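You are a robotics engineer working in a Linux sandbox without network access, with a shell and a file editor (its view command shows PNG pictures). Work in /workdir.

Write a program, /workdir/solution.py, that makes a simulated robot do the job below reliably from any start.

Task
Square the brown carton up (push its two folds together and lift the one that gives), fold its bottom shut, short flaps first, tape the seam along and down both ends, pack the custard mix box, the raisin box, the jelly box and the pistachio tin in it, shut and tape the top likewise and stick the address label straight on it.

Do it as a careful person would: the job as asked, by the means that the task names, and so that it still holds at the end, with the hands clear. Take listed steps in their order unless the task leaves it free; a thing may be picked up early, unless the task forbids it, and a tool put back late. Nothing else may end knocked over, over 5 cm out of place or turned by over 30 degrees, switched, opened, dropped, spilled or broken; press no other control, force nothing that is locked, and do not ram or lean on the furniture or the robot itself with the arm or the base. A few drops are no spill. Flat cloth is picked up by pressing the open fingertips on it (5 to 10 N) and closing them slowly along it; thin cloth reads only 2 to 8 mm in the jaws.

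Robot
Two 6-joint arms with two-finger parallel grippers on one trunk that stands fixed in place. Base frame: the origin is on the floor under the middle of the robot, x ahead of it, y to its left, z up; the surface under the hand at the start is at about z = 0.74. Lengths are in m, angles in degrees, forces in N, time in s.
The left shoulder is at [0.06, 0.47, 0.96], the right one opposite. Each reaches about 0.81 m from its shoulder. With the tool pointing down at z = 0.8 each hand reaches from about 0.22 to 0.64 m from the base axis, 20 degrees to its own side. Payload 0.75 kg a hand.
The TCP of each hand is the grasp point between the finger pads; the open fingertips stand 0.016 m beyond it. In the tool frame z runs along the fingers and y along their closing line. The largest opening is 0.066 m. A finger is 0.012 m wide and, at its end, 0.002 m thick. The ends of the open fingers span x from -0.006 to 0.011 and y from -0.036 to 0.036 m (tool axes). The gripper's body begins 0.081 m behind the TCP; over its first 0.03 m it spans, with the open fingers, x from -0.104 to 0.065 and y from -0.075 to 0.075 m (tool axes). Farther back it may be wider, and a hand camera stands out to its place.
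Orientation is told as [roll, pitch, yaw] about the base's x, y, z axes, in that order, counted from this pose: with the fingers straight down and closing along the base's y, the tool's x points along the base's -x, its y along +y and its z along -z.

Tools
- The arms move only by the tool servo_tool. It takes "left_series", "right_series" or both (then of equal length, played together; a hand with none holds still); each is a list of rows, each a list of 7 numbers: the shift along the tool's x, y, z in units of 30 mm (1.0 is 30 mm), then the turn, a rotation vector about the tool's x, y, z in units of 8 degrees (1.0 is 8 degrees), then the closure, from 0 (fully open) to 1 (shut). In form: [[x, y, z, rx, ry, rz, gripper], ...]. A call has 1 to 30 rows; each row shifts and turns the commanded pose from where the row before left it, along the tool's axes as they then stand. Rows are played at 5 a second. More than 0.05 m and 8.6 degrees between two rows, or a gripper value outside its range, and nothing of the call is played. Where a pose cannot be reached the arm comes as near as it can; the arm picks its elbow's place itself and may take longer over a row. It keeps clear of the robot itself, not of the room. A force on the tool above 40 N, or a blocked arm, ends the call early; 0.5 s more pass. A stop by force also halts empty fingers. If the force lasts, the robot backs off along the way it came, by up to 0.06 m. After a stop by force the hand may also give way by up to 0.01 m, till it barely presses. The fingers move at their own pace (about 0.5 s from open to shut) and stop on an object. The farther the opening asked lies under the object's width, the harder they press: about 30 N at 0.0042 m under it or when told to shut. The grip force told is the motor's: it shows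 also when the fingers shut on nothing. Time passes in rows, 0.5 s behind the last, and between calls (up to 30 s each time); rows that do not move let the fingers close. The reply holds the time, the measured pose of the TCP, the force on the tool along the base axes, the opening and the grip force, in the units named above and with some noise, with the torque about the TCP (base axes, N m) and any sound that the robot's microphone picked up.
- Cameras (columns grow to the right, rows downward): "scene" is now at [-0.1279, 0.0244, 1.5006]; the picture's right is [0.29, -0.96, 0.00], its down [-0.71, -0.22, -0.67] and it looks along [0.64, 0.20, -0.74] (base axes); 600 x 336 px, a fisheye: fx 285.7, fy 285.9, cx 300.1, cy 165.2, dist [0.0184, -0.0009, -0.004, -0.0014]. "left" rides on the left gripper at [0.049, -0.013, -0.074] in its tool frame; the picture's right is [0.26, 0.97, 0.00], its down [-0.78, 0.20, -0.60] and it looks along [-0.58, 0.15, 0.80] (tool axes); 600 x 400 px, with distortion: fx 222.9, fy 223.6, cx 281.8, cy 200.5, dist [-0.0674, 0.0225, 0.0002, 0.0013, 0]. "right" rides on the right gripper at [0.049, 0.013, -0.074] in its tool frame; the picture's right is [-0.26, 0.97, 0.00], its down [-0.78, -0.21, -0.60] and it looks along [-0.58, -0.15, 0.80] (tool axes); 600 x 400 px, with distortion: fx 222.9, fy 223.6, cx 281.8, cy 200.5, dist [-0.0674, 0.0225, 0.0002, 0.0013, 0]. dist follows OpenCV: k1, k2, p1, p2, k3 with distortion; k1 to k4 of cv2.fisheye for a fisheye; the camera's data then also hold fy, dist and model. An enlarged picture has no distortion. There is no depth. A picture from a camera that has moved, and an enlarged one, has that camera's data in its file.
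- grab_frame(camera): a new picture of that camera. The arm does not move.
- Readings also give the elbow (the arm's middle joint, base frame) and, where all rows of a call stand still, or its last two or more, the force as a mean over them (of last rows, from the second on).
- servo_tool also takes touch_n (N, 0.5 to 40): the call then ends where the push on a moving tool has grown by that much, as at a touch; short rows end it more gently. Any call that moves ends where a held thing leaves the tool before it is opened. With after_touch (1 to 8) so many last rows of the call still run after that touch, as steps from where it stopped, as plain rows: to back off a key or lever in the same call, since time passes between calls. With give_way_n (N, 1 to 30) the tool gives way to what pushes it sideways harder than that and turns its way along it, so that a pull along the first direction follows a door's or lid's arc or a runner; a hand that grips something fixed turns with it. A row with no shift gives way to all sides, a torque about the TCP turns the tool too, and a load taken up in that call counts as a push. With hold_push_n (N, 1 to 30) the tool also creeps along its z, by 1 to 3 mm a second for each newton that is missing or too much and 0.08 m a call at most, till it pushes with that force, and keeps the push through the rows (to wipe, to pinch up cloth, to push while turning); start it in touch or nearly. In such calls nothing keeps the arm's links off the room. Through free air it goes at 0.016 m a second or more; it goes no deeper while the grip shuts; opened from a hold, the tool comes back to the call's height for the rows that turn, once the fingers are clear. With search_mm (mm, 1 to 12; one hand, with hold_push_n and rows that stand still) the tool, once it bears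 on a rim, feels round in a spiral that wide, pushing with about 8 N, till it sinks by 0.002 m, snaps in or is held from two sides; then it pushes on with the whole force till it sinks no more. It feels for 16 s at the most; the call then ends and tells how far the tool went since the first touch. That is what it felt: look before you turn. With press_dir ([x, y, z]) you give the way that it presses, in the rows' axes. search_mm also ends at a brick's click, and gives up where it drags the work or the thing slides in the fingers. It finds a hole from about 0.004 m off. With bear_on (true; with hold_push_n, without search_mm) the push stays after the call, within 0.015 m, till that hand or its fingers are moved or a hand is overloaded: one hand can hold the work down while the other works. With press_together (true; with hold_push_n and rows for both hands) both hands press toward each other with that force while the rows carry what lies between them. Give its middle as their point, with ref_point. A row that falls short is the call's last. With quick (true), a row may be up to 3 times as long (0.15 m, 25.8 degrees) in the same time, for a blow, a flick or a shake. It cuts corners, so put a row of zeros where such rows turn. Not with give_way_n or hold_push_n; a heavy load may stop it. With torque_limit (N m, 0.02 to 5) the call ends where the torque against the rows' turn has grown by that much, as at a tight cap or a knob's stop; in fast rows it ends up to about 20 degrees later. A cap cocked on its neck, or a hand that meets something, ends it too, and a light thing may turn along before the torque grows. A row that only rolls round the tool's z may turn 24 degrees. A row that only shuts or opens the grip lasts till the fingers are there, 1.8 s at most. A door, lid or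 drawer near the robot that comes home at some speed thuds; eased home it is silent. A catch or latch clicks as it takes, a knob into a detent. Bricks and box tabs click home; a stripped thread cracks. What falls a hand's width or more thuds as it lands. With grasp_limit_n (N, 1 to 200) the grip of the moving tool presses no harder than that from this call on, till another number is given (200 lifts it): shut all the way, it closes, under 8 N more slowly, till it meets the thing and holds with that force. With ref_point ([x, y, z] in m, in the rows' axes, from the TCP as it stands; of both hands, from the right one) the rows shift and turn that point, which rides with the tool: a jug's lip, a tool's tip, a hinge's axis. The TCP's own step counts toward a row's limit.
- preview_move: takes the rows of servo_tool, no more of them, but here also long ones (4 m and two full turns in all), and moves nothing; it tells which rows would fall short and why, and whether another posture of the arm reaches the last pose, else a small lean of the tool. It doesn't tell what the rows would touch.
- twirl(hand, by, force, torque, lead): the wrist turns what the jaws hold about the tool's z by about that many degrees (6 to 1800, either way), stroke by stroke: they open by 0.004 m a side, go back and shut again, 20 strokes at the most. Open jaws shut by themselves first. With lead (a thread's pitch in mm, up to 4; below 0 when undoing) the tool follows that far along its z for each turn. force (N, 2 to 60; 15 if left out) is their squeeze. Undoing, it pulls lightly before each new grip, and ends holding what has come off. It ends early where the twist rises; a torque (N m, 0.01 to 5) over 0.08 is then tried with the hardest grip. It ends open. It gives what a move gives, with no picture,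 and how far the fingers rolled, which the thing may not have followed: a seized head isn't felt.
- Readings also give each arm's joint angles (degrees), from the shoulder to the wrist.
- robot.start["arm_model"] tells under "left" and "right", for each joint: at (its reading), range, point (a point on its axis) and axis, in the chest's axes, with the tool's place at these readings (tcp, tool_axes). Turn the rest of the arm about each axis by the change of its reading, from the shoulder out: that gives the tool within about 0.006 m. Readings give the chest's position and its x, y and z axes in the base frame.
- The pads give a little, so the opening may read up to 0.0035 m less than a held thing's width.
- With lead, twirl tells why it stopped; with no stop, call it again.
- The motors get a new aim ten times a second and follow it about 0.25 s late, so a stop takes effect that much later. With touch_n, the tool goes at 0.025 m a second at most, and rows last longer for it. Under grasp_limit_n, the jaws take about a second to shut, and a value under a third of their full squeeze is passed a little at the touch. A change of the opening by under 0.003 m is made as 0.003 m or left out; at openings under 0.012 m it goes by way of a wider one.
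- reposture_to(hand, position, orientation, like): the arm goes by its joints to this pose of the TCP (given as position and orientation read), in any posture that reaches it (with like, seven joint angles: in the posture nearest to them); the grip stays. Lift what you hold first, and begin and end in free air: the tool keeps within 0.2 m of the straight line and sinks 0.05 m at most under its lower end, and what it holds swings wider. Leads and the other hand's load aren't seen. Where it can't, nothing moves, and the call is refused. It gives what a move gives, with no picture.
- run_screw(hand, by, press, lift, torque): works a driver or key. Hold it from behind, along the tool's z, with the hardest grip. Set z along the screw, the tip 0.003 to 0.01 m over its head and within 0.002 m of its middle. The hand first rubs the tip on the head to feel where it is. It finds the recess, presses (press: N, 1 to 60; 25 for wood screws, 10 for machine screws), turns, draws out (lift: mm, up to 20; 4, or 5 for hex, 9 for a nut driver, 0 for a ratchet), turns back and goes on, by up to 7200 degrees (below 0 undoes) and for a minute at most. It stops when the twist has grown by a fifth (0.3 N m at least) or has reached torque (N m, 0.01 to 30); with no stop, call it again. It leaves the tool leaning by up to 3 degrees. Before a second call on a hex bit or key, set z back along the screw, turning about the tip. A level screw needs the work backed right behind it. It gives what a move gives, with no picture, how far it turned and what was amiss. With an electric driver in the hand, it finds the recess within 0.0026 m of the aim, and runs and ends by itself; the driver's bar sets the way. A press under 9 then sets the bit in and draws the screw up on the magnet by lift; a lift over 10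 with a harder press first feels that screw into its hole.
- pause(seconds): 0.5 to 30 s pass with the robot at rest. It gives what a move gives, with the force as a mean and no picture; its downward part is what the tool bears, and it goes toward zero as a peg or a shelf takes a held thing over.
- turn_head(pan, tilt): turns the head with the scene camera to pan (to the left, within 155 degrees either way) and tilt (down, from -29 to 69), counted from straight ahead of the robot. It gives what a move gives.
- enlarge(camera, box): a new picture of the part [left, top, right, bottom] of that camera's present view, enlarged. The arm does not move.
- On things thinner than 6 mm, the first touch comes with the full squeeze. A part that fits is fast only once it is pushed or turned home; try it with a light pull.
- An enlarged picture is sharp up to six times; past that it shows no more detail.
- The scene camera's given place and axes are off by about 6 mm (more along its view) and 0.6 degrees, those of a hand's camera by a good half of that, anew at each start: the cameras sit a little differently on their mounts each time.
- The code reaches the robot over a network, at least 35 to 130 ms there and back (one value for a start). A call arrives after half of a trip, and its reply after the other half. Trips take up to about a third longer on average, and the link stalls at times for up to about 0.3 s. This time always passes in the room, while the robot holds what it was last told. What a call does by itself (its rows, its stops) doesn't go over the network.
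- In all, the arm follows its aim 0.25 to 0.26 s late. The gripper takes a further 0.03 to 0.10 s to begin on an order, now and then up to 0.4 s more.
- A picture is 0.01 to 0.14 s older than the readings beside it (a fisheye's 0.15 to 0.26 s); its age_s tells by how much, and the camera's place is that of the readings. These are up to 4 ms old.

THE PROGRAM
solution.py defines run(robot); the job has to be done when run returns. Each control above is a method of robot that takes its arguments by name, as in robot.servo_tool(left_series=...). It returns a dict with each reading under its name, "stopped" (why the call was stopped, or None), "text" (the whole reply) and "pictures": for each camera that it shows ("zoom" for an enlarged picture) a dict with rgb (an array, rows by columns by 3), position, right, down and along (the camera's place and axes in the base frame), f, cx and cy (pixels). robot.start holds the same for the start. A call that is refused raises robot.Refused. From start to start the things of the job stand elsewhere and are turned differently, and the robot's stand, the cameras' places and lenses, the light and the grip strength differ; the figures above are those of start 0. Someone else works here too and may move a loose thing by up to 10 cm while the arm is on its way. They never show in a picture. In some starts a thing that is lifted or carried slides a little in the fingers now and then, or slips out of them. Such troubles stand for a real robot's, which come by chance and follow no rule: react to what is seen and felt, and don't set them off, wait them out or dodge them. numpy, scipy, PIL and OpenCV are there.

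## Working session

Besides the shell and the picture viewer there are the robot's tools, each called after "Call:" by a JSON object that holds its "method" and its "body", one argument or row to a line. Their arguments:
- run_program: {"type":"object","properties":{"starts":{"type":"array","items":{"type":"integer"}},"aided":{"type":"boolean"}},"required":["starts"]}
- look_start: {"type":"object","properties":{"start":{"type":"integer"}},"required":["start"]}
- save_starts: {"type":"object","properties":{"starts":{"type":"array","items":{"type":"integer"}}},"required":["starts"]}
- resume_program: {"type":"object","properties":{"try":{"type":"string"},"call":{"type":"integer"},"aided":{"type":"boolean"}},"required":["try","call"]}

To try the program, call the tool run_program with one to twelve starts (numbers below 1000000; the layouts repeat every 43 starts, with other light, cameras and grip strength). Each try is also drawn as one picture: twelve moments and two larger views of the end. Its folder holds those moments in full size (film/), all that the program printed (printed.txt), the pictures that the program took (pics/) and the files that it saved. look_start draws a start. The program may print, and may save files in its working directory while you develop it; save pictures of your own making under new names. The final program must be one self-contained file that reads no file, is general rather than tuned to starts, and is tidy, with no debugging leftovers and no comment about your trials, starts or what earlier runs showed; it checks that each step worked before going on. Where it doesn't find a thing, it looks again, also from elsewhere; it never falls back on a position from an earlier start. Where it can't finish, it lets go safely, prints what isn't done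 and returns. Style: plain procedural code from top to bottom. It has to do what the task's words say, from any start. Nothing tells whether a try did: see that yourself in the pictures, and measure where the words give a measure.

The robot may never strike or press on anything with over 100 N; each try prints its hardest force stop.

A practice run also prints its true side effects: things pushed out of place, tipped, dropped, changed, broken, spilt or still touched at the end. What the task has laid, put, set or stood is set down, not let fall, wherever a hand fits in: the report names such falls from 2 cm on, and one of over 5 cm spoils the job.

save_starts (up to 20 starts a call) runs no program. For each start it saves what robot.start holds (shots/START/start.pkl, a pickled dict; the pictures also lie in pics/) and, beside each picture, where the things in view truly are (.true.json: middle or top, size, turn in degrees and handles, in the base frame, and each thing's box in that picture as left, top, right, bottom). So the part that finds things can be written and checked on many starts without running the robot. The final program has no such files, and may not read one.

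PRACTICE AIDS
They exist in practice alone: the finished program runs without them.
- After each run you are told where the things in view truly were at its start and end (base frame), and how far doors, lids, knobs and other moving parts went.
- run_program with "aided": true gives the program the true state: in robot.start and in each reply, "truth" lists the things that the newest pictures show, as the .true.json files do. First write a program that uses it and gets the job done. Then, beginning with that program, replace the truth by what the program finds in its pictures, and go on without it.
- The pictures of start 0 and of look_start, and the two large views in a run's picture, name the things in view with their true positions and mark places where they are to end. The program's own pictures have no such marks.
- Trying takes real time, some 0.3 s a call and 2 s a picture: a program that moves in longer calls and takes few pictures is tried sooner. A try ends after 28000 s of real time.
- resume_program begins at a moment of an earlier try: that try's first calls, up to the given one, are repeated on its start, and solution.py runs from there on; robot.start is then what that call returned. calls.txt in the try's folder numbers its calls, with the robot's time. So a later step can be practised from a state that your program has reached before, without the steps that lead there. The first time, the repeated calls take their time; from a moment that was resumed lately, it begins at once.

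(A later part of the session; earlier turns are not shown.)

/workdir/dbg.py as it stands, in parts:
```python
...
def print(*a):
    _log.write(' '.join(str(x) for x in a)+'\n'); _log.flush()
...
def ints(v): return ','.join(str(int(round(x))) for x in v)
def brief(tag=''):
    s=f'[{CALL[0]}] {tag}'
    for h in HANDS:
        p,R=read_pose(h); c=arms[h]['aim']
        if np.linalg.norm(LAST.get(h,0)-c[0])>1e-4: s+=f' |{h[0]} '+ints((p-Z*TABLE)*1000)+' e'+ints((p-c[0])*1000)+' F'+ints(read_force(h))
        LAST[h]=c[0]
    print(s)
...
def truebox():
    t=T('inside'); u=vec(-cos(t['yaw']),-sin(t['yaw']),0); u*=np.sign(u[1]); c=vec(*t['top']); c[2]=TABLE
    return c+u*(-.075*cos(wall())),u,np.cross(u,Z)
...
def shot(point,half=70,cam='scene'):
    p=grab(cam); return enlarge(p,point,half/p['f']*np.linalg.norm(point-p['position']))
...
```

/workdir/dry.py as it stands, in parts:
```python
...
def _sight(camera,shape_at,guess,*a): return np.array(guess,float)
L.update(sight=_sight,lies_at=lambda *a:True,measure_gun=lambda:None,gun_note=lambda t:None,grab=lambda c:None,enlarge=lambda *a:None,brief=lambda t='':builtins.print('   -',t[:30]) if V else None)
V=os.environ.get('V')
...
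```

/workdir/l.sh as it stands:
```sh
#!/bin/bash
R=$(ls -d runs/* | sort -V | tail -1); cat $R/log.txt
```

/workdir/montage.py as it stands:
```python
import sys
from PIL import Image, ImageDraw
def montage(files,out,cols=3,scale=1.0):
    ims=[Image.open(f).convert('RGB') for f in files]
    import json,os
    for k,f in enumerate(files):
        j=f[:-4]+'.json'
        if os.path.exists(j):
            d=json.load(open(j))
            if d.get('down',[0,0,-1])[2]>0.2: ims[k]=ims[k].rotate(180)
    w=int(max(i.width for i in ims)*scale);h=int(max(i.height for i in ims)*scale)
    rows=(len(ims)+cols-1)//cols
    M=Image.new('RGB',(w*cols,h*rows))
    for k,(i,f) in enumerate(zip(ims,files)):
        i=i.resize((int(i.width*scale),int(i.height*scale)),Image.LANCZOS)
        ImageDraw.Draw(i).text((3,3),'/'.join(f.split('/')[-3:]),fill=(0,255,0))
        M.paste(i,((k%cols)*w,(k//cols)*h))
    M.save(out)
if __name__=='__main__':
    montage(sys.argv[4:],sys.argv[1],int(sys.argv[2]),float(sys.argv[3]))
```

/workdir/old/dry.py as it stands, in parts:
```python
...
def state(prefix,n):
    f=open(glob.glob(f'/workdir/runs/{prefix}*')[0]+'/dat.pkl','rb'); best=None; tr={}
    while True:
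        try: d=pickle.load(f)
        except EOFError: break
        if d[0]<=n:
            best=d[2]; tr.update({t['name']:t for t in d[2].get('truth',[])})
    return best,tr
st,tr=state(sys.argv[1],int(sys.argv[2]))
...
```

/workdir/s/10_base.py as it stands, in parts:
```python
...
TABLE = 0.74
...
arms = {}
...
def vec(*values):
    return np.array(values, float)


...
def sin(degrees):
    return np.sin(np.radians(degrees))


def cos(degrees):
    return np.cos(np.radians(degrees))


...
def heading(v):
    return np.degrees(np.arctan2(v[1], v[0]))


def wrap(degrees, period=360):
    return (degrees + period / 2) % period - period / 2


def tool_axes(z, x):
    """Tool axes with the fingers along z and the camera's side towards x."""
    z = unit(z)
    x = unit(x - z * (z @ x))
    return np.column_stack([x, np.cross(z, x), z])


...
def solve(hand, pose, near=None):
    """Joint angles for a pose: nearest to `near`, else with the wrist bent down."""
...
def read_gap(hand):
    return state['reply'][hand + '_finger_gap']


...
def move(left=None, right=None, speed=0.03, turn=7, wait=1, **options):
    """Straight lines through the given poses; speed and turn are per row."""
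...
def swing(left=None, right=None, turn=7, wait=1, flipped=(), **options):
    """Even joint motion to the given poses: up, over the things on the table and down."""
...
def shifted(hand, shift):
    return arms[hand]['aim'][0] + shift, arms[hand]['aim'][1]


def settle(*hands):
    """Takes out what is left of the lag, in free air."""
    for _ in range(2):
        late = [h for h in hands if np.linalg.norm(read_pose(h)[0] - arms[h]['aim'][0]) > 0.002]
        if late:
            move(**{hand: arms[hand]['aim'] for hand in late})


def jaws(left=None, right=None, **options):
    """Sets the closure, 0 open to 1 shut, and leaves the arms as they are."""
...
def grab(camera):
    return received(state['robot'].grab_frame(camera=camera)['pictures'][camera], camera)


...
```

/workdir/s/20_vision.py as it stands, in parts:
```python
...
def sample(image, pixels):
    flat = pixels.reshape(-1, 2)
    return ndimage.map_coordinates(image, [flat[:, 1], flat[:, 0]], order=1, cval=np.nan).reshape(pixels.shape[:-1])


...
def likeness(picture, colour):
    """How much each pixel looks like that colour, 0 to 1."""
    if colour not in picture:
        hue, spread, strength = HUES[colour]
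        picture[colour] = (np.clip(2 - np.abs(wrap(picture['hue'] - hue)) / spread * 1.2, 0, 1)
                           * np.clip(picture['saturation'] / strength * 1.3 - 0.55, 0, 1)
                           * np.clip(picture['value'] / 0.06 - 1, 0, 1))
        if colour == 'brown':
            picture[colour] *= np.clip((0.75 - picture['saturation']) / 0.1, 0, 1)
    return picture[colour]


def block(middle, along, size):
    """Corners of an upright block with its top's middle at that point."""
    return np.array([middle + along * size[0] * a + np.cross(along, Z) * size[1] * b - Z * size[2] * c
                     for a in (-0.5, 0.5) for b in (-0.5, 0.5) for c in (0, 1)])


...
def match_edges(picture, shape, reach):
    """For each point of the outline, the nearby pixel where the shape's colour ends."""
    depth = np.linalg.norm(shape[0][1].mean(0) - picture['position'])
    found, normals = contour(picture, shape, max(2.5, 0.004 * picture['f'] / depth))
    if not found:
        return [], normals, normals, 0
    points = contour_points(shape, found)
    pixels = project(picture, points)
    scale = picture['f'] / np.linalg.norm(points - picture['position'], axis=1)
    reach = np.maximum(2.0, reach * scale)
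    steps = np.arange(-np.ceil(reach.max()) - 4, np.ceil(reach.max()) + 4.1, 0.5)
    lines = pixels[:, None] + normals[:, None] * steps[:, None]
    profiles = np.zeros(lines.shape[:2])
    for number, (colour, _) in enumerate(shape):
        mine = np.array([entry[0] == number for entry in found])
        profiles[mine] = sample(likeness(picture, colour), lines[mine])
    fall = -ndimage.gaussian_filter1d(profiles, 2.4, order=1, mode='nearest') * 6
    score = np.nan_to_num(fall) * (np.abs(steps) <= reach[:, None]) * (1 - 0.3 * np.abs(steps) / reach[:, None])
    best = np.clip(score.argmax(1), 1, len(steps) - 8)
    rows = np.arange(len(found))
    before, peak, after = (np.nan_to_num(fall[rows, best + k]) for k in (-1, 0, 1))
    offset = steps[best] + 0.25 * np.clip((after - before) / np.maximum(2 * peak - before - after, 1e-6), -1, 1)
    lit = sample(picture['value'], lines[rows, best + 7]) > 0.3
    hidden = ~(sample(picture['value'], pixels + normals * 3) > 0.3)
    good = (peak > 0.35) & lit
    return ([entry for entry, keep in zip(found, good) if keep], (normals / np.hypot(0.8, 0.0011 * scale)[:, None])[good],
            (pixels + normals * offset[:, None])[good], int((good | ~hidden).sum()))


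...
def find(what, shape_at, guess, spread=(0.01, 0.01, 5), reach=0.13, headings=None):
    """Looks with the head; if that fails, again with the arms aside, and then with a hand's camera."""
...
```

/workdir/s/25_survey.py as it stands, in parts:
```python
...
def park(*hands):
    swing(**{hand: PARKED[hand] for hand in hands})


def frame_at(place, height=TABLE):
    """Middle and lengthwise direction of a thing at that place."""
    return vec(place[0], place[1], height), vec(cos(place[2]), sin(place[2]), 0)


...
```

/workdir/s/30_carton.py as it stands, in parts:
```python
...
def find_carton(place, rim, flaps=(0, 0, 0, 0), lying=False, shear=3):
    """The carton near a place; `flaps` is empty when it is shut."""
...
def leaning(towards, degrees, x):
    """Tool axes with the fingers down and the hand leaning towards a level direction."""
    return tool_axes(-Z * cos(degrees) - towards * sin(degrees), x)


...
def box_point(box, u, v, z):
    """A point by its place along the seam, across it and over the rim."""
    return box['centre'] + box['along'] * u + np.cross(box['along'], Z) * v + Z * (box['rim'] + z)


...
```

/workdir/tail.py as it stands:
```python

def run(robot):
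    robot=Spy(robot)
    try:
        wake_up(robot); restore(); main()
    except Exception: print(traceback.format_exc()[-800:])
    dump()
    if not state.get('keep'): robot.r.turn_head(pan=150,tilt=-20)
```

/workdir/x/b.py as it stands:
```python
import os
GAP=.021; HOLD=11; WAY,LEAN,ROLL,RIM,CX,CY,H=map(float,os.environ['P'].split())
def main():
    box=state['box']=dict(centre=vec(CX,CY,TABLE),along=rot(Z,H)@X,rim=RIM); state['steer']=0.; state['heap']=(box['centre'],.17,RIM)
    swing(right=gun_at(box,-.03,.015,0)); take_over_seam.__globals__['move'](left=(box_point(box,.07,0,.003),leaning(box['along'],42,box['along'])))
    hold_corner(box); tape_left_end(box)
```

View /workdir/v/m.png

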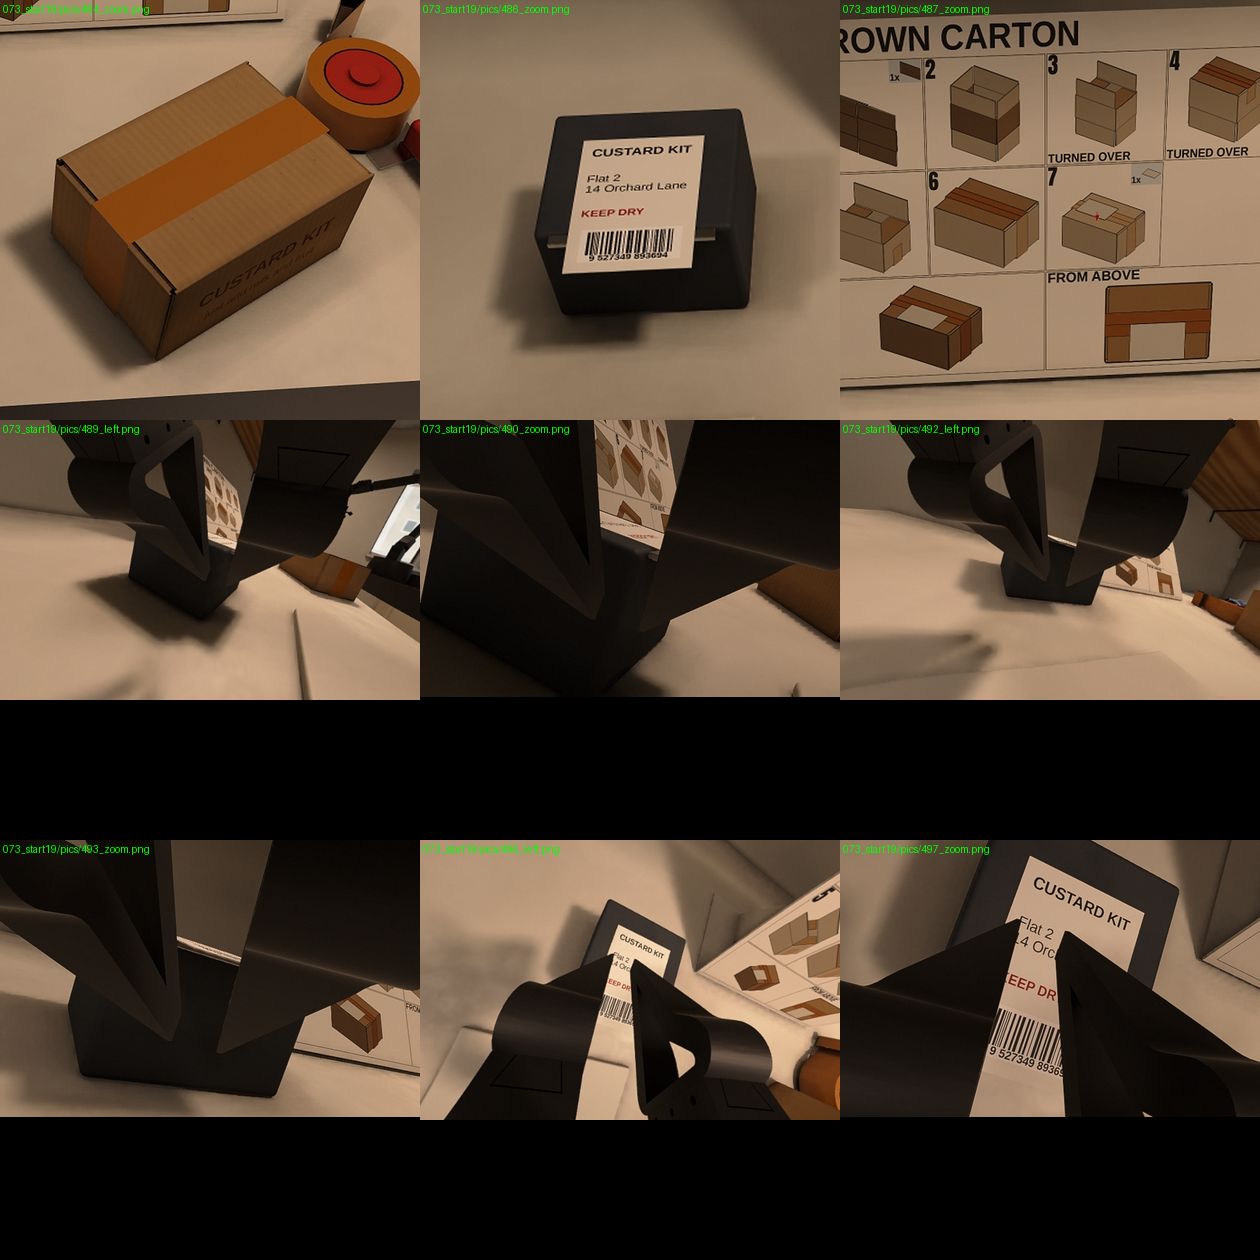

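```bash
cd /workdir; python3 - <<'E'
s=open('s/20_vision.py').read()
s=s.replace("""    if colour not in picture:
        hue,""","""    if colour == 'white':
        return np.clip(picture['pale'] / 0.4 - 0.9, 0, 1)
    if colour not in picture:
        hue,""")
s=s.replace("""    good = (peak > 0.35) & lit
""","""    if shape[0][0] == 'white':
        lit, hidden = True, ~(sample(picture['value'], pixels - normals * 3) > 0.3)
    good = (peak > 0.35) & lit
""")
open('s/20_vision.py','w').write(s)
E
cat > s/60_label.py <<'E'
# ---------------------------------------------------------------- the label
# Its place is the middle of its free end, and its heading points to the other end.

LABEL_LENGTH, LABEL_WIDTH, FEEDER = 0.114, 0.076, TABLE + 0.075


def label_shape(place, height=FEEDER):
    end, along = frame_at(place, height)
    return [('white', block(end + along * LABEL_LENGTH / 2, along, (LABEL_LENGTH, LABEL_WIDTH, 0.0002)))]


def label_grip(point, along, tilt, side):
    """The fingertips at that point, pointing along the label and down by `tilt`, one over the other."""
    return point, tool_axes(along * cos(tilt) - Z * sin(tilt), np.cross(Z, along) * side)
E
cat > x/a.py <<'E'
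def main():
    jaws(left=0)
    place=find('label',label_shape,vec(.55,.1,0),reach=.35)
    end,along=frame_at(place,FEEDER); tr('label')
    for side in (1,-1): print(side,solve('left',label_grip(end,along,22,side)))
    side=SD
    g=lambda d,up=0,t=22: label_grip(end+along*d+Z*up,along,t,side)
    swing(left=g(-.05,.06),wait=3); grab('left')
    move(left=g(-.02,0.005)); settle('left'); grab('left')
    move(left=g(.015),speed=.008); settle('left'); brief('at'); shot(end+along*.04,40)
    jaws(left=1,grasp_limit_n=200); brief(f'pinch {read_gap("left")}'); shot(end+along*.04,40); grab('left'); tr('label')
    for d,up,t in((.016,.015,18),(.02,.03,10),(.03,.05,0),(.04,.075,0),(.045,.1,0),(.045,.14,0)):
        state['heard']=''; ok=move(left=g(d,up,t),speed=.006,free=False); brief(f'{up} {ok} {state["heard"]}'); shot(end+along*.04+Z*.04,45); tr('label')
    grab('left')
SD=1
E
./b.py k,a 72 27; V=1 python3 dry.py; cat /tmp/dry.log | head -5
```

```text
resume 072_start19 414
1 {'l': '-6 -17 116 0 80 -3'} 
2 {'l': '57 35 98 -96 50 42'} 
3 {'l': '54 46 92 -101 49 48'} 
4 {'l': '50 49 85 -102 46 44'} 
   - at
Traceback (most recent call last):
  File "/workdir/dry.py", line 70, in <module>
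    L['wake_up'](L['Spy'](Mock())); L['restore'](); L['main'](); print('dry ok')
                                                    ~~~~~~~~~^^
  File "<string>", line 1426, in main
  File "<string>", line 1384, in shot
TypeError: 'NoneType' object is not subscriptable

   T {'name': 'address label', 'centre': [0.572, 0.2, 0.815], 'size': [0.076, 0.114, 0.0], 'yaw': -90.0, 'tilt': 0, 'foot_top_z': [0.814, 0.816]}
   T {'name': 'label feeder', 'centre': [0.598, 0.2, 0.777], 'size': [0.12, 0.118, 0.075], 'yaw': -90.0, 'tilt': 0, 'foot_top_z': [0.74, 0.815]}
1 [  51.9106   48.4513   88.2258 -102.2984   48.3207   43.6964]
-1 [  51.9106   48.4513   88.2258 -102.2984   48.3207 -136.3036]
```

```bash
cd /workdir; sed -i 's/L.update(sight=_sight,/L.update(shot=lambda *a:None,sight=_sight,/' dry.py; V=1 python3 dry.py | tail -22
```

```text
1 {'l': '-6 -17 116 0 80 -3'} 
2 {'l': '57 35 98 -96 50 42'} 
3 {'l': '54 46 92 -101 49 48'} 
4 {'l': '50 49 85 -102 46 44'} 
   - at
5 {'l': '50 49 85 -102 46 44'} 
   - pinch 0.004
6 {'l': '50 49 86 -105 50 47'} 
   - 0.015 True rip snap
7 {'l': '51 50 86 -113 56 53'} 
   - 0.03 True rip snap
8 {'l': '50 53 84 -121 64 58'} 
   - 0.05 True rip snap
9 {'l': '49 51 83 -120 62 55'} 
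   - 0.075 True rip snap
10 {'l': '49 48 83 -119 60 52'} 
   - 0.1 True rip snap
11 {'l': '49 43 83 -117 58 48'} 
   - 0.14 True rip snap
dry ok
```

Call:
{"method": "resume_program", "body": {
  "try": "072_start19",
  "call": 414,
  "aided": true
}}

```text
start 19: the program ran to its end; ended at 925 s after 34 calls; force stops 0; side effects: kit label is still touched; picture: runs/074_start19/film.png
truly, at the start (base frame, m): brown carton middle [0.397, -0.025, 0.742], turned -90.0 degrees; custard mix box middle [0.288, 0.195, 0.771], turned -87.0 degrees; brown carton inside top [0.35, -0.025, 0.818], turned -90.0 degrees; raisin box middle [0.398, 0.19, 0.765], turned -87.0 degrees; jelly box middle [0.398, 0.31, 0.764], turned -3.0 degrees; pistachio tin middle [0.288, 0.32, 0.771], turned -90.0 degrees; address label middle [0.572, 0.2, 0.815], turned -90.0 degrees; brown carton left bottom flap middle [0.31, 0.005, 0.748], turned to 0.0 degrees (shut 90.0, open 0.0); brown carton front bottom flap middle [0.306, -0.025, 0.742], turned to 0.0 degrees (shut 90.0, open 0.0); brown carton left wall middle [0.397, 0.005, 0.748], turned to 2.0 degrees (shut 90.0, open 0.0); brown carton back bottom flap middle [0.306, -0.175, 0.751], turned to 0.0 degrees (shut 90.0, open 0.0); brown carton back wall middle [0.397, -0.175, 0.751], turned to 178.0 degrees (shut 90.0, open 0.0); brown carton left top flap middle [0.485, 0.005, 0.748], turned to 0.0 degrees (shut 90.0, open 0.0); brown carton front top flap middle [0.489, -0.025, 0.742], turned to 0.0 degrees (shut 90.0, open 0.0); brown carton back top flap middle [0.489, -0.175, 0.751], turned to 0.0 degrees (shut 90.0, open 0.0); goods board middle [0.348, 0.25, 0.745], turned -90.0 degrees
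truly, at the end (base frame, m): address label middle [0.599, 0.201, 0.939], turned -90.0 degrees; label feeder middle [0.598, 0.2, 0.777], turned -90.0 degrees; goods board middle [0.348, 0.25, 0.745], turned -90.0 degrees; red tape gun middle [0.484, -0.423, 0.769], turned 17.0 degrees; brown carton right top flap middle [0.405, -0.278, 0.844], turned to 89.9 degrees (shut 90.0, open 0.0); brown carton right wall middle [0.424, -0.311, 0.795], turned to 90.0 degrees (shut 90.0, open 0.0); carton leaflet middle [0.748, -0.16, 0.873], turned -90.0 degrees; brown carton front top flap middle [0.406, -0.199, 0.848], turned to 90.2 degrees (shut 90.0, open 0.0); brown carton back top flap middle [0.338, -0.237, 0.848], turned to 90.2 degrees (shut 90.0, open 0.0); brown carton back wall middle [0.305, -0.255, 0.795], turned to 90.0 degrees (shut 90.0, open 0.0)
truly, parts that move: brown carton left bottom flap turns from 90 (shut) to 0 (open) degrees: 0 at the start, 0 to 0 on the way, 0 at the end; brown carton front bottom flap turns from 90 (shut) to 0 (open) degrees: 0 at the start, 0 to 0 on the way, 0 at the end; brown carton left wall turns from 90 (shut) to 0 (open) degrees: 2 at the start, 2 to 90 on the way, 90 at the end; brown carton back bottom flap turns from 90 (shut) to 0 (open) degrees: 0 at the start, 0 to 0 on the way, 0 at the end; brown carton back wall turns from 90 (shut) to 0 (open) degrees: 178 at the start, 90 to 178 on the way, 90 at the end; brown carton left top flap turns from 90 (shut) to 0 (open) degrees: 0 at the start, 0 to 89.9 on the way, 89.9 at the end; brown carton front top flap turns from 90 (shut) to 0 (open) degrees: 0 at the start, 0 to 90.2 on the way, 90.2 at the end; brown carton back top flap turns from 90 (shut) to 0 (open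) degrees: 0 at the start, 0 to 90.2 on the way, 90.2 at the end
```

```bash
cd /workdir; ./l.sh | cut -c1-200 | grep -v feeder; R=runs/074_start19; python3 montage.py v/m.png 4 0.55 $(ls $R/pics/*_zoom.png | tail -8) $(ls $R/pics/*_left.png | tail -4)
```

```text
[3] seen 1 scene 518,200 [0.] 1.00 83
   T {'name': 'address label', 'centre': [0.572, 0.2, 0.815], 'size': [0.076, 0.114, 0.0], 'yaw': -90.0, 'tilt': 0, 'foot_top_z': [0.814, 0.816]}
1 [  46.266    37.8216  113.9637 -120.0347   50.7275   63.8045]
-1 [  46.266    37.8216  113.9637 -120.0347   50.7275 -116.1955]
[8] at |l 533,201,75 e1,0,0 F-3,2,1 |r 296,-638,258 e-4,2,-2 F1,-1,-1
[11] pinch 0.0001
   T {'name': 'address label', 'centre': [0.573, 0.2, 0.822], 'size': [0.076, 0.114, 0.0], 'yaw': -89.0, 'tilt': 0, 'foot_top_z': [0.815, 0.828]}
[15] 0.015 True  |l 534,201,89 e0,0,-1 F4,-3,-4
   T {'name': 'address label', 'centre': [0.572, 0.201, 0.825], 'size': [0.076, 0.114, 0.0], 'yaw': -89.0, 'tilt': 11, 'foot_top_z': [0.815, 0.835]}
[18] 0.03 True  |l 536,201,103 e-2,1,-2 F0,1,3
   T {'name': 'address label', 'centre': [0.572, 0.201, 0.831], 'size': [0.076, 0.114, 0.0], 'yaw': -89.0, 'tilt': 18, 'foot_top_z': [0.815, 0.846]}
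[21] 0.05 True  |l 546,200,125 e-2,-1,0 F-2,2,3
   T {'name': 'address label', 'centre': [0.583, 0.199, 0.852], 'size': [0.076, 0.114, 0.0], 'yaw': -90.0, 'tilt': 17, 'foot_top_z': [0.839, 0.865]}
[24] 0.075 True  |l 557,201,146 e-1,0,-4 F-1,0,-4
   T {'name': 'address label', 'centre': [0.593, 0.201, 0.873], 'size': [0.076, 0.114, 0.0], 'yaw': -89.0, 'tilt': 17, 'foot_top_z': [0.86, 0.887]}
[27] 0.1 True  |l 563,200,172 e0,0,-3 F2,-1,-5
   T {'name': 'address label', 'centre': [0.599, 0.201, 0.899], 'size': [0.076, 0.114, 0.0], 'yaw': -90.0, 'tilt': 18, 'foot_top_z': [0.885, 0.913]}
[30] 0.14 True  |l 563,200,211 e0,0,-4 F3,-3,-3
   T {'name': 'address label', 'centre': [0.599, 0.201, 0.938], 'size': [0.076, 0.114, 0.0], 'yaw': -90.0, 'tilt': 18, 'foot_top_z': [0.925, 0.952]}
```

View /workdir/v/m.png

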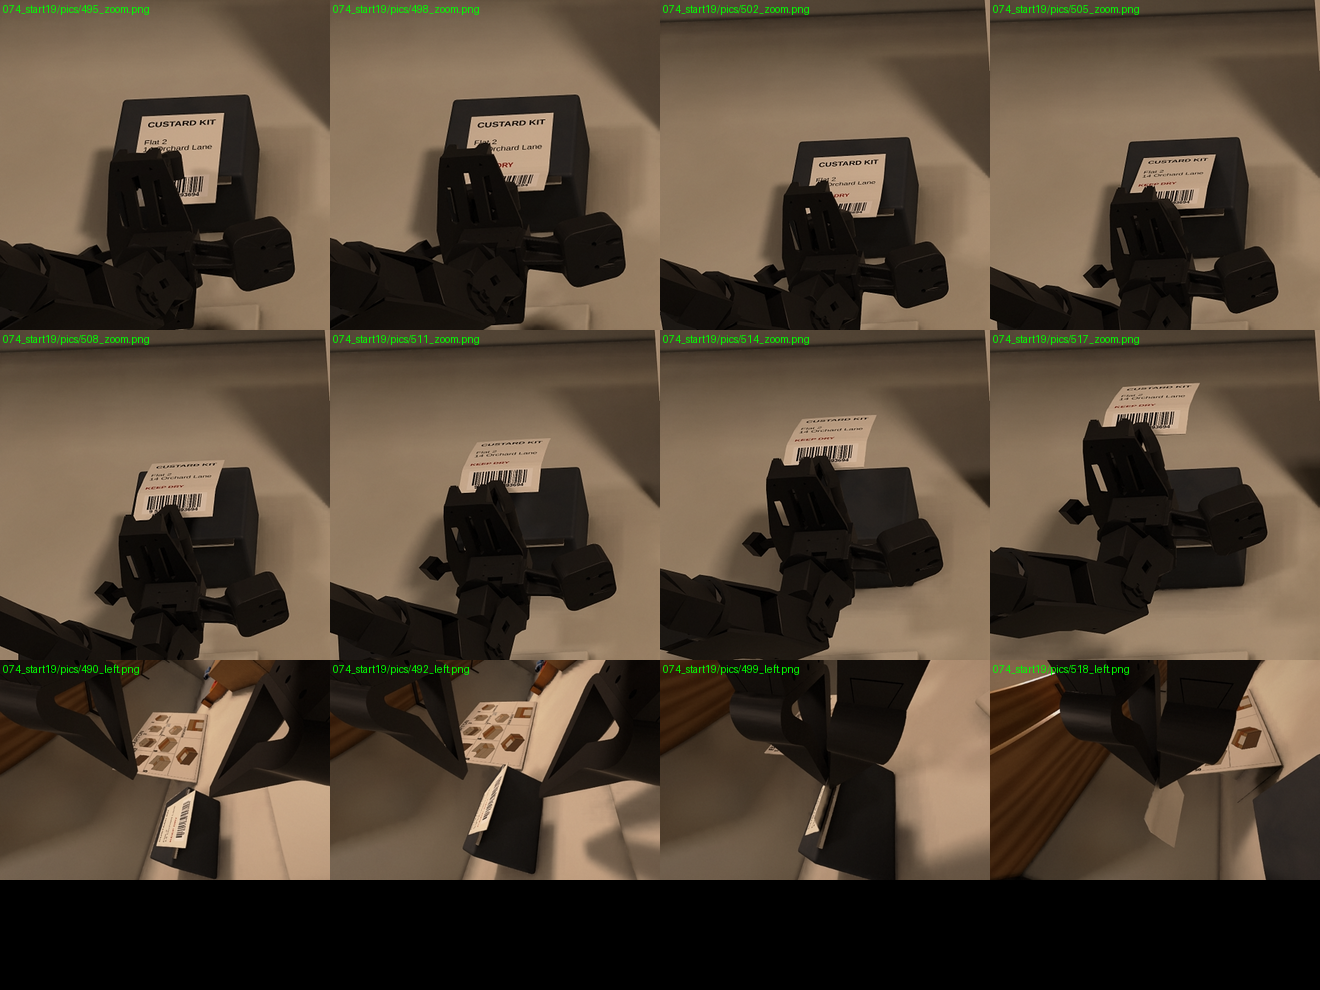

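```bash
cd /workdir; cat > x/a.py <<'E'
def lab():
    t=TR['address label']; c,u,a=truebox(); o=vec(*t['centre'])-c
    return f"lab uvz={ints(vec(o@u,o@a,o[2])*1000)} yaw={wrap(t['yaw']-heading(u),90):.0f} tilt={t.get('tilt')} z={t['foot_top_z']} c={ints(c[:2]*1000)}"
def main():
    arms['left']['busy']=True
    box=find_carton(state['box']['place'],.113,()); state['box']=box; along=box['along']; V=-.033
    def hold(h,tilt): return label_grip(box_point(box,-.057+np.sqrt(.096**2-h*h),V,h),-along,tilt,1)
    def press(u,z,v=0): return box_point(box,u,V+v,z),leaning(-along,22,along)
    S=lambda tag:(shot(box_point(box,0,V,0),50),brief(tag+' '+lab()+state['heard']))
    swing(left=hold(.07,5)); settle('left'); S('over'); grab('left')
    for h,t in((.045,5),(.03,10),(.018,22),(.009,33)):
        move(left=hold(h,t),speed=.005,turn=3); S(str(h))
    arms['right']['grip']=.35
    swing(right=press(-.03,.06)); move(right=press(-.02,.015),speed=.015); grab('right')
    move(right=press(-.02,.0),speed=.005,free=False,push={'right':-Z*8}); S('press')
    move(right=press(-.02,.012),speed=.005,free=False); move(right=press(.005,.012))
    move(right=press(.005,.0),speed=.005,free=False,push={'right':-Z*8}); S('press2')
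    jaws(left=.8); S('open'); grab('right')
    move(left=shifted('left',along*.03+Z*.012),speed=.004,free=False); S('out')
    move(left=shifted('left',along*.04+Z*.04),speed=.015); S('away')
    park('left')
    for u in(.025,.05,-.05):
        move(right=shifted('right',Z*.012),speed=.006,free=False); move(right=press(u,.014))
        move(right=press(u,.0),speed=.005,free=False,push={'right':-Z*8}); brief(lab())
    move(right=shifted('right',Z*.012),speed=.006,free=False); move(right=shifted('right',Z*.06)); grab('right'); park('right'); S('end'); tr('label')
    state['keep']=1
E
./b.py k,a 74 33; GAP=0 python3 dry.py | tail -22
```

```text
resume 074_start19 447
1 {'l': '70 52 66 -158 27 74'}  BOX((0.005), 'left', 'rail')
2 {'l': '71 53 66 -157 26 73'}  BOX((0.002), 'left', 'rail')
3 {'l': '71 52 73 -160 32 77'}  BOX((0.005), 'left', 'rail')
6 {'l': '71 50 64 -44 11 -37'}  SING left 9 JUMP 28
13 {'l': '71 50 64 -44 11 -37'}  SING left 12
14 {'l': '71 43 76 -64 9 -17'}  SING left 10
15 {'l': '72 32 87 -69 10 -11'}  SING left 10
16 {'l': '-6 -15 115 0 80 -3'}  SING left 10
dry ok
```

```bash
cd /workdir; python3 - <<'E'
s=open('x/a.py').read()
s=s.replace("swing(left=hold(.07,5))","swing(left=(hold(.045,8)[0]+Z*.05,hold(.045,8)[1]))").replace("((.045,5),(.03,10),(.018,22),(.009,33))","((.045,8),(.03,14),(.018,25),(.009,36))")
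open('x/a.py','w').write(s)
E
./b.py k,a 74 33; python3 dry.py | tail -22
```

```text
resume 074_start19 447
5 {'l': '71 49 70 -114 10 32'}  SING left 10 JUMP 17
6 {'l': '70 50 62 -30 15 -52'}  SING left 9 JUMP 27
dry ok
```

Call:
{"method": "resume_program", "body": {
  "try": "074_start19",
  "call": 447,
  "aided": true
}}

```text
start 19: the program ran to its end; ended at 981 s after 57 calls; force stops 0; side effects: none; picture: runs/075_start19/film.png
truly, at the start (base frame, m): brown carton middle [0.397, -0.025, 0.742], turned -90.0 degrees; custard mix box middle [0.288, 0.195, 0.771], turned -87.0 degrees; brown carton inside top [0.35, -0.025, 0.818], turned -90.0 degrees; raisin box middle [0.398, 0.19, 0.765], turned -87.0 degrees; jelly box middle [0.398, 0.31, 0.764], turned -3.0 degrees; pistachio tin middle [0.288, 0.32, 0.771], turned -90.0 degrees; address label middle [0.572, 0.2, 0.815], turned -90.0 degrees; brown carton left bottom flap middle [0.31, 0.005, 0.748], turned to 0.0 degrees (shut 90.0, open 0.0); brown carton front bottom flap middle [0.306, -0.025, 0.742], turned to 0.0 degrees (shut 90.0, open 0.0); brown carton left wall middle [0.397, 0.005, 0.748], turned to 2.0 degrees (shut 90.0, open 0.0); brown carton back bottom flap middle [0.306, -0.175, 0.751], turned to 0.0 degrees (shut 90.0, open 0.0); brown carton back wall middle [0.397, -0.175, 0.751], turned to 178.0 degrees (shut 90.0, open 0.0); brown carton left top flap middle [0.485, 0.005, 0.748], turned to 0.0 degrees (shut 90.0, open 0.0); brown carton front top flap middle [0.489, -0.025, 0.742], turned to 0.0 degrees (shut 90.0, open 0.0); brown carton back top flap middle [0.489, -0.175, 0.751], turned to 0.0 degrees (shut 90.0, open 0.0); goods board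 middle [0.348, 0.25, 0.745], turned -90.0 degrees
truly, at the end (base frame, m): brown carton middle [0.439, -0.178, 0.795], turned -61.0 degrees; address label middle [0.342, -0.228, 0.85], turned -150.0 degrees; goods board middle [0.348, 0.25, 0.745], turned -90.0 degrees; red tape gun middle [0.484, -0.423, 0.769], turned 17.0 degrees; brown carton right wall middle [0.424, -0.309, 0.795], turned to 90.0 degrees (shut 90.0, open 0.0); brown carton right top flap middle [0.405, -0.275, 0.844], turned to 89.8 degrees (shut 90.0, open 0.0); brown carton back top flap middle [0.338, -0.234, 0.848], turned to 90.2 degrees (shut 90.0, open 0.0); brown carton back wall middle [0.304, -0.253, 0.795], turned to 90.0 degrees (shut 90.0, open 0.0)
truly, parts that move: brown carton left bottom flap turns from 90 (shut) to 0 (open) degrees: 0 at the start, 0 to 89.7 on the way, 89.7 at the end; brown carton front bottom flap turns from 90 (shut) to 0 (open) degrees: 0 at the start, 0 to 0 on the way, 0 at the end; brown carton left wall turns from 90 (shut) to 0 (open) degrees: 2 at the start, 2 to 90 on the way, 90 at the end; brown carton back bottom flap turns from 90 (shut) to 0 (open) degrees: 0 at the start, 0 to 0 on the way, 0 at the end; brown carton back wall turns from 90 (shut) to 0 (open) degrees: 178 at the start, 90 to 178 on the way, 90 at the end; brown carton left top flap turns from 90 (shut) to 0 (open) degrees: 0 at the start, 0 to 89.9 on the way, 89.8 at the end; brown carton front top flap turns from 90 (shut) to 0 (open) degrees: 0 at the start, 0 to 90.2 on the way, 90.1 at the end; brown carton back top flap turns from 90 (shut) to 0 (open) degrees: 0 at the start, 0 to 90.2 on the way, 90.2 at the end
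```

```bash
cd /workdir; ./l.sh | cut -c1-200 | grep -v feeder; R=runs/075_start19; python3 montage.py v/m.png 4 0.55 $(ls $R/pics/*_zoom.png | tail -11) $(ls $R/pics/*_right.png | tail -3)
```

```text
[2] seen 1 scene 371,-217 [118.9  -1.8] 0.82 122
[7] over lab uvz=-6,-32,193 yaw=1 tilt=24 z=[0.912, 0.953] c=372,-218 |l 330,-208,209 e1,1,1 F2,-4,-2 |r 295,-638,259 e-5,2,-1 F1,-1,-1
[11] 0.045 lab uvz=-6,-33,148 yaw=1 tilt=24 z=[0.869, 0.908] c=372,-218 |l 329,-208,164 e0,1,6 F-1,3,2
[14] 0.03 lab uvz=-2,-33,126 yaw=1 tilt=19 z=[0.85, 0.883] c=372,-218 |l 326,-203,137 e0,0,-6 F2,-5,-4
[17] 0.018 lab uvz=1,-33,123 yaw=1 tilt=13 z=[0.85, 0.877] c=372,-218 |l 324,-199,127 e0,2,-4 F-1,-1,-3
[20] 0.009 lab uvz=2,-32,125 yaw=1 tilt=10 z=[0.85, 0.881] c=372,-218 |l 324,-199,129 e0,1,7 F-2,5,1
[26] press lab uvz=1,-31,125 yaw=1 tilt=12 z=[0.85, 0.88] c=372,-218 |r 348,-252,111 e-4,-1,-2 F-2,-3,13
[31] press2 lab uvz=2,-31,121 yaw=1 tilt=0 z=[0.85, 0.873] c=372,-218 |r 338,-228,111 e-2,1,-2 F0,0,10
[34] open lab uvz=4,-31,119 yaw=1 tilt=0 z=[0.85, 0.869] c=372,-218
[38] out lab uvz=6,-31,111 yaw=1 tilt=0 z=[0.85, 0.852] c=372,-218 |l 312,-171,128 e2,2,-6 F0,-8,-3
[41] away lab uvz=6,-31,111 yaw=1 tilt=0 z=[0.85, 0.852] c=372,-218 |l 292,-137,171 e2,1,-3 F2,-7,-2
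[45] lab uvz=6,-31,111 yaw=1 tilt=0 z=[0.85, 0.852] c=372,-218 |l 329,507,263 e-1,7,3 F4,0,0 |r 329,-214,111 e-1,-2,-2 F0,-2,14
[48] lab uvz=6,-31,110 yaw=1 tilt=0 z=[0.85, 0.85] c=372,-218 |r 315,-192,112 e-3,-2,-1 F0,-3,14
[51] lab uvz=6,-31,110 yaw=1 tilt=0 z=[0.85, 0.85] c=372,-218 |r 363,-278,111 e-4,-1,-2 F0,-1,13
[57] end lab uvz=6,-31,110 yaw=1 tilt=0 z=[0.85, 0.85] c=372,-218 |r 300,-637,253 e0,3,-7 F3,-2,0
   T {'name': 'address label', 'centre': [0.342, -0.228, 0.85], 'size': [0.076, 0.114, 0.0], 'yaw': -150.0, 'tilt': 0, 'foot_top_z': [0.85, 0.85]}
```

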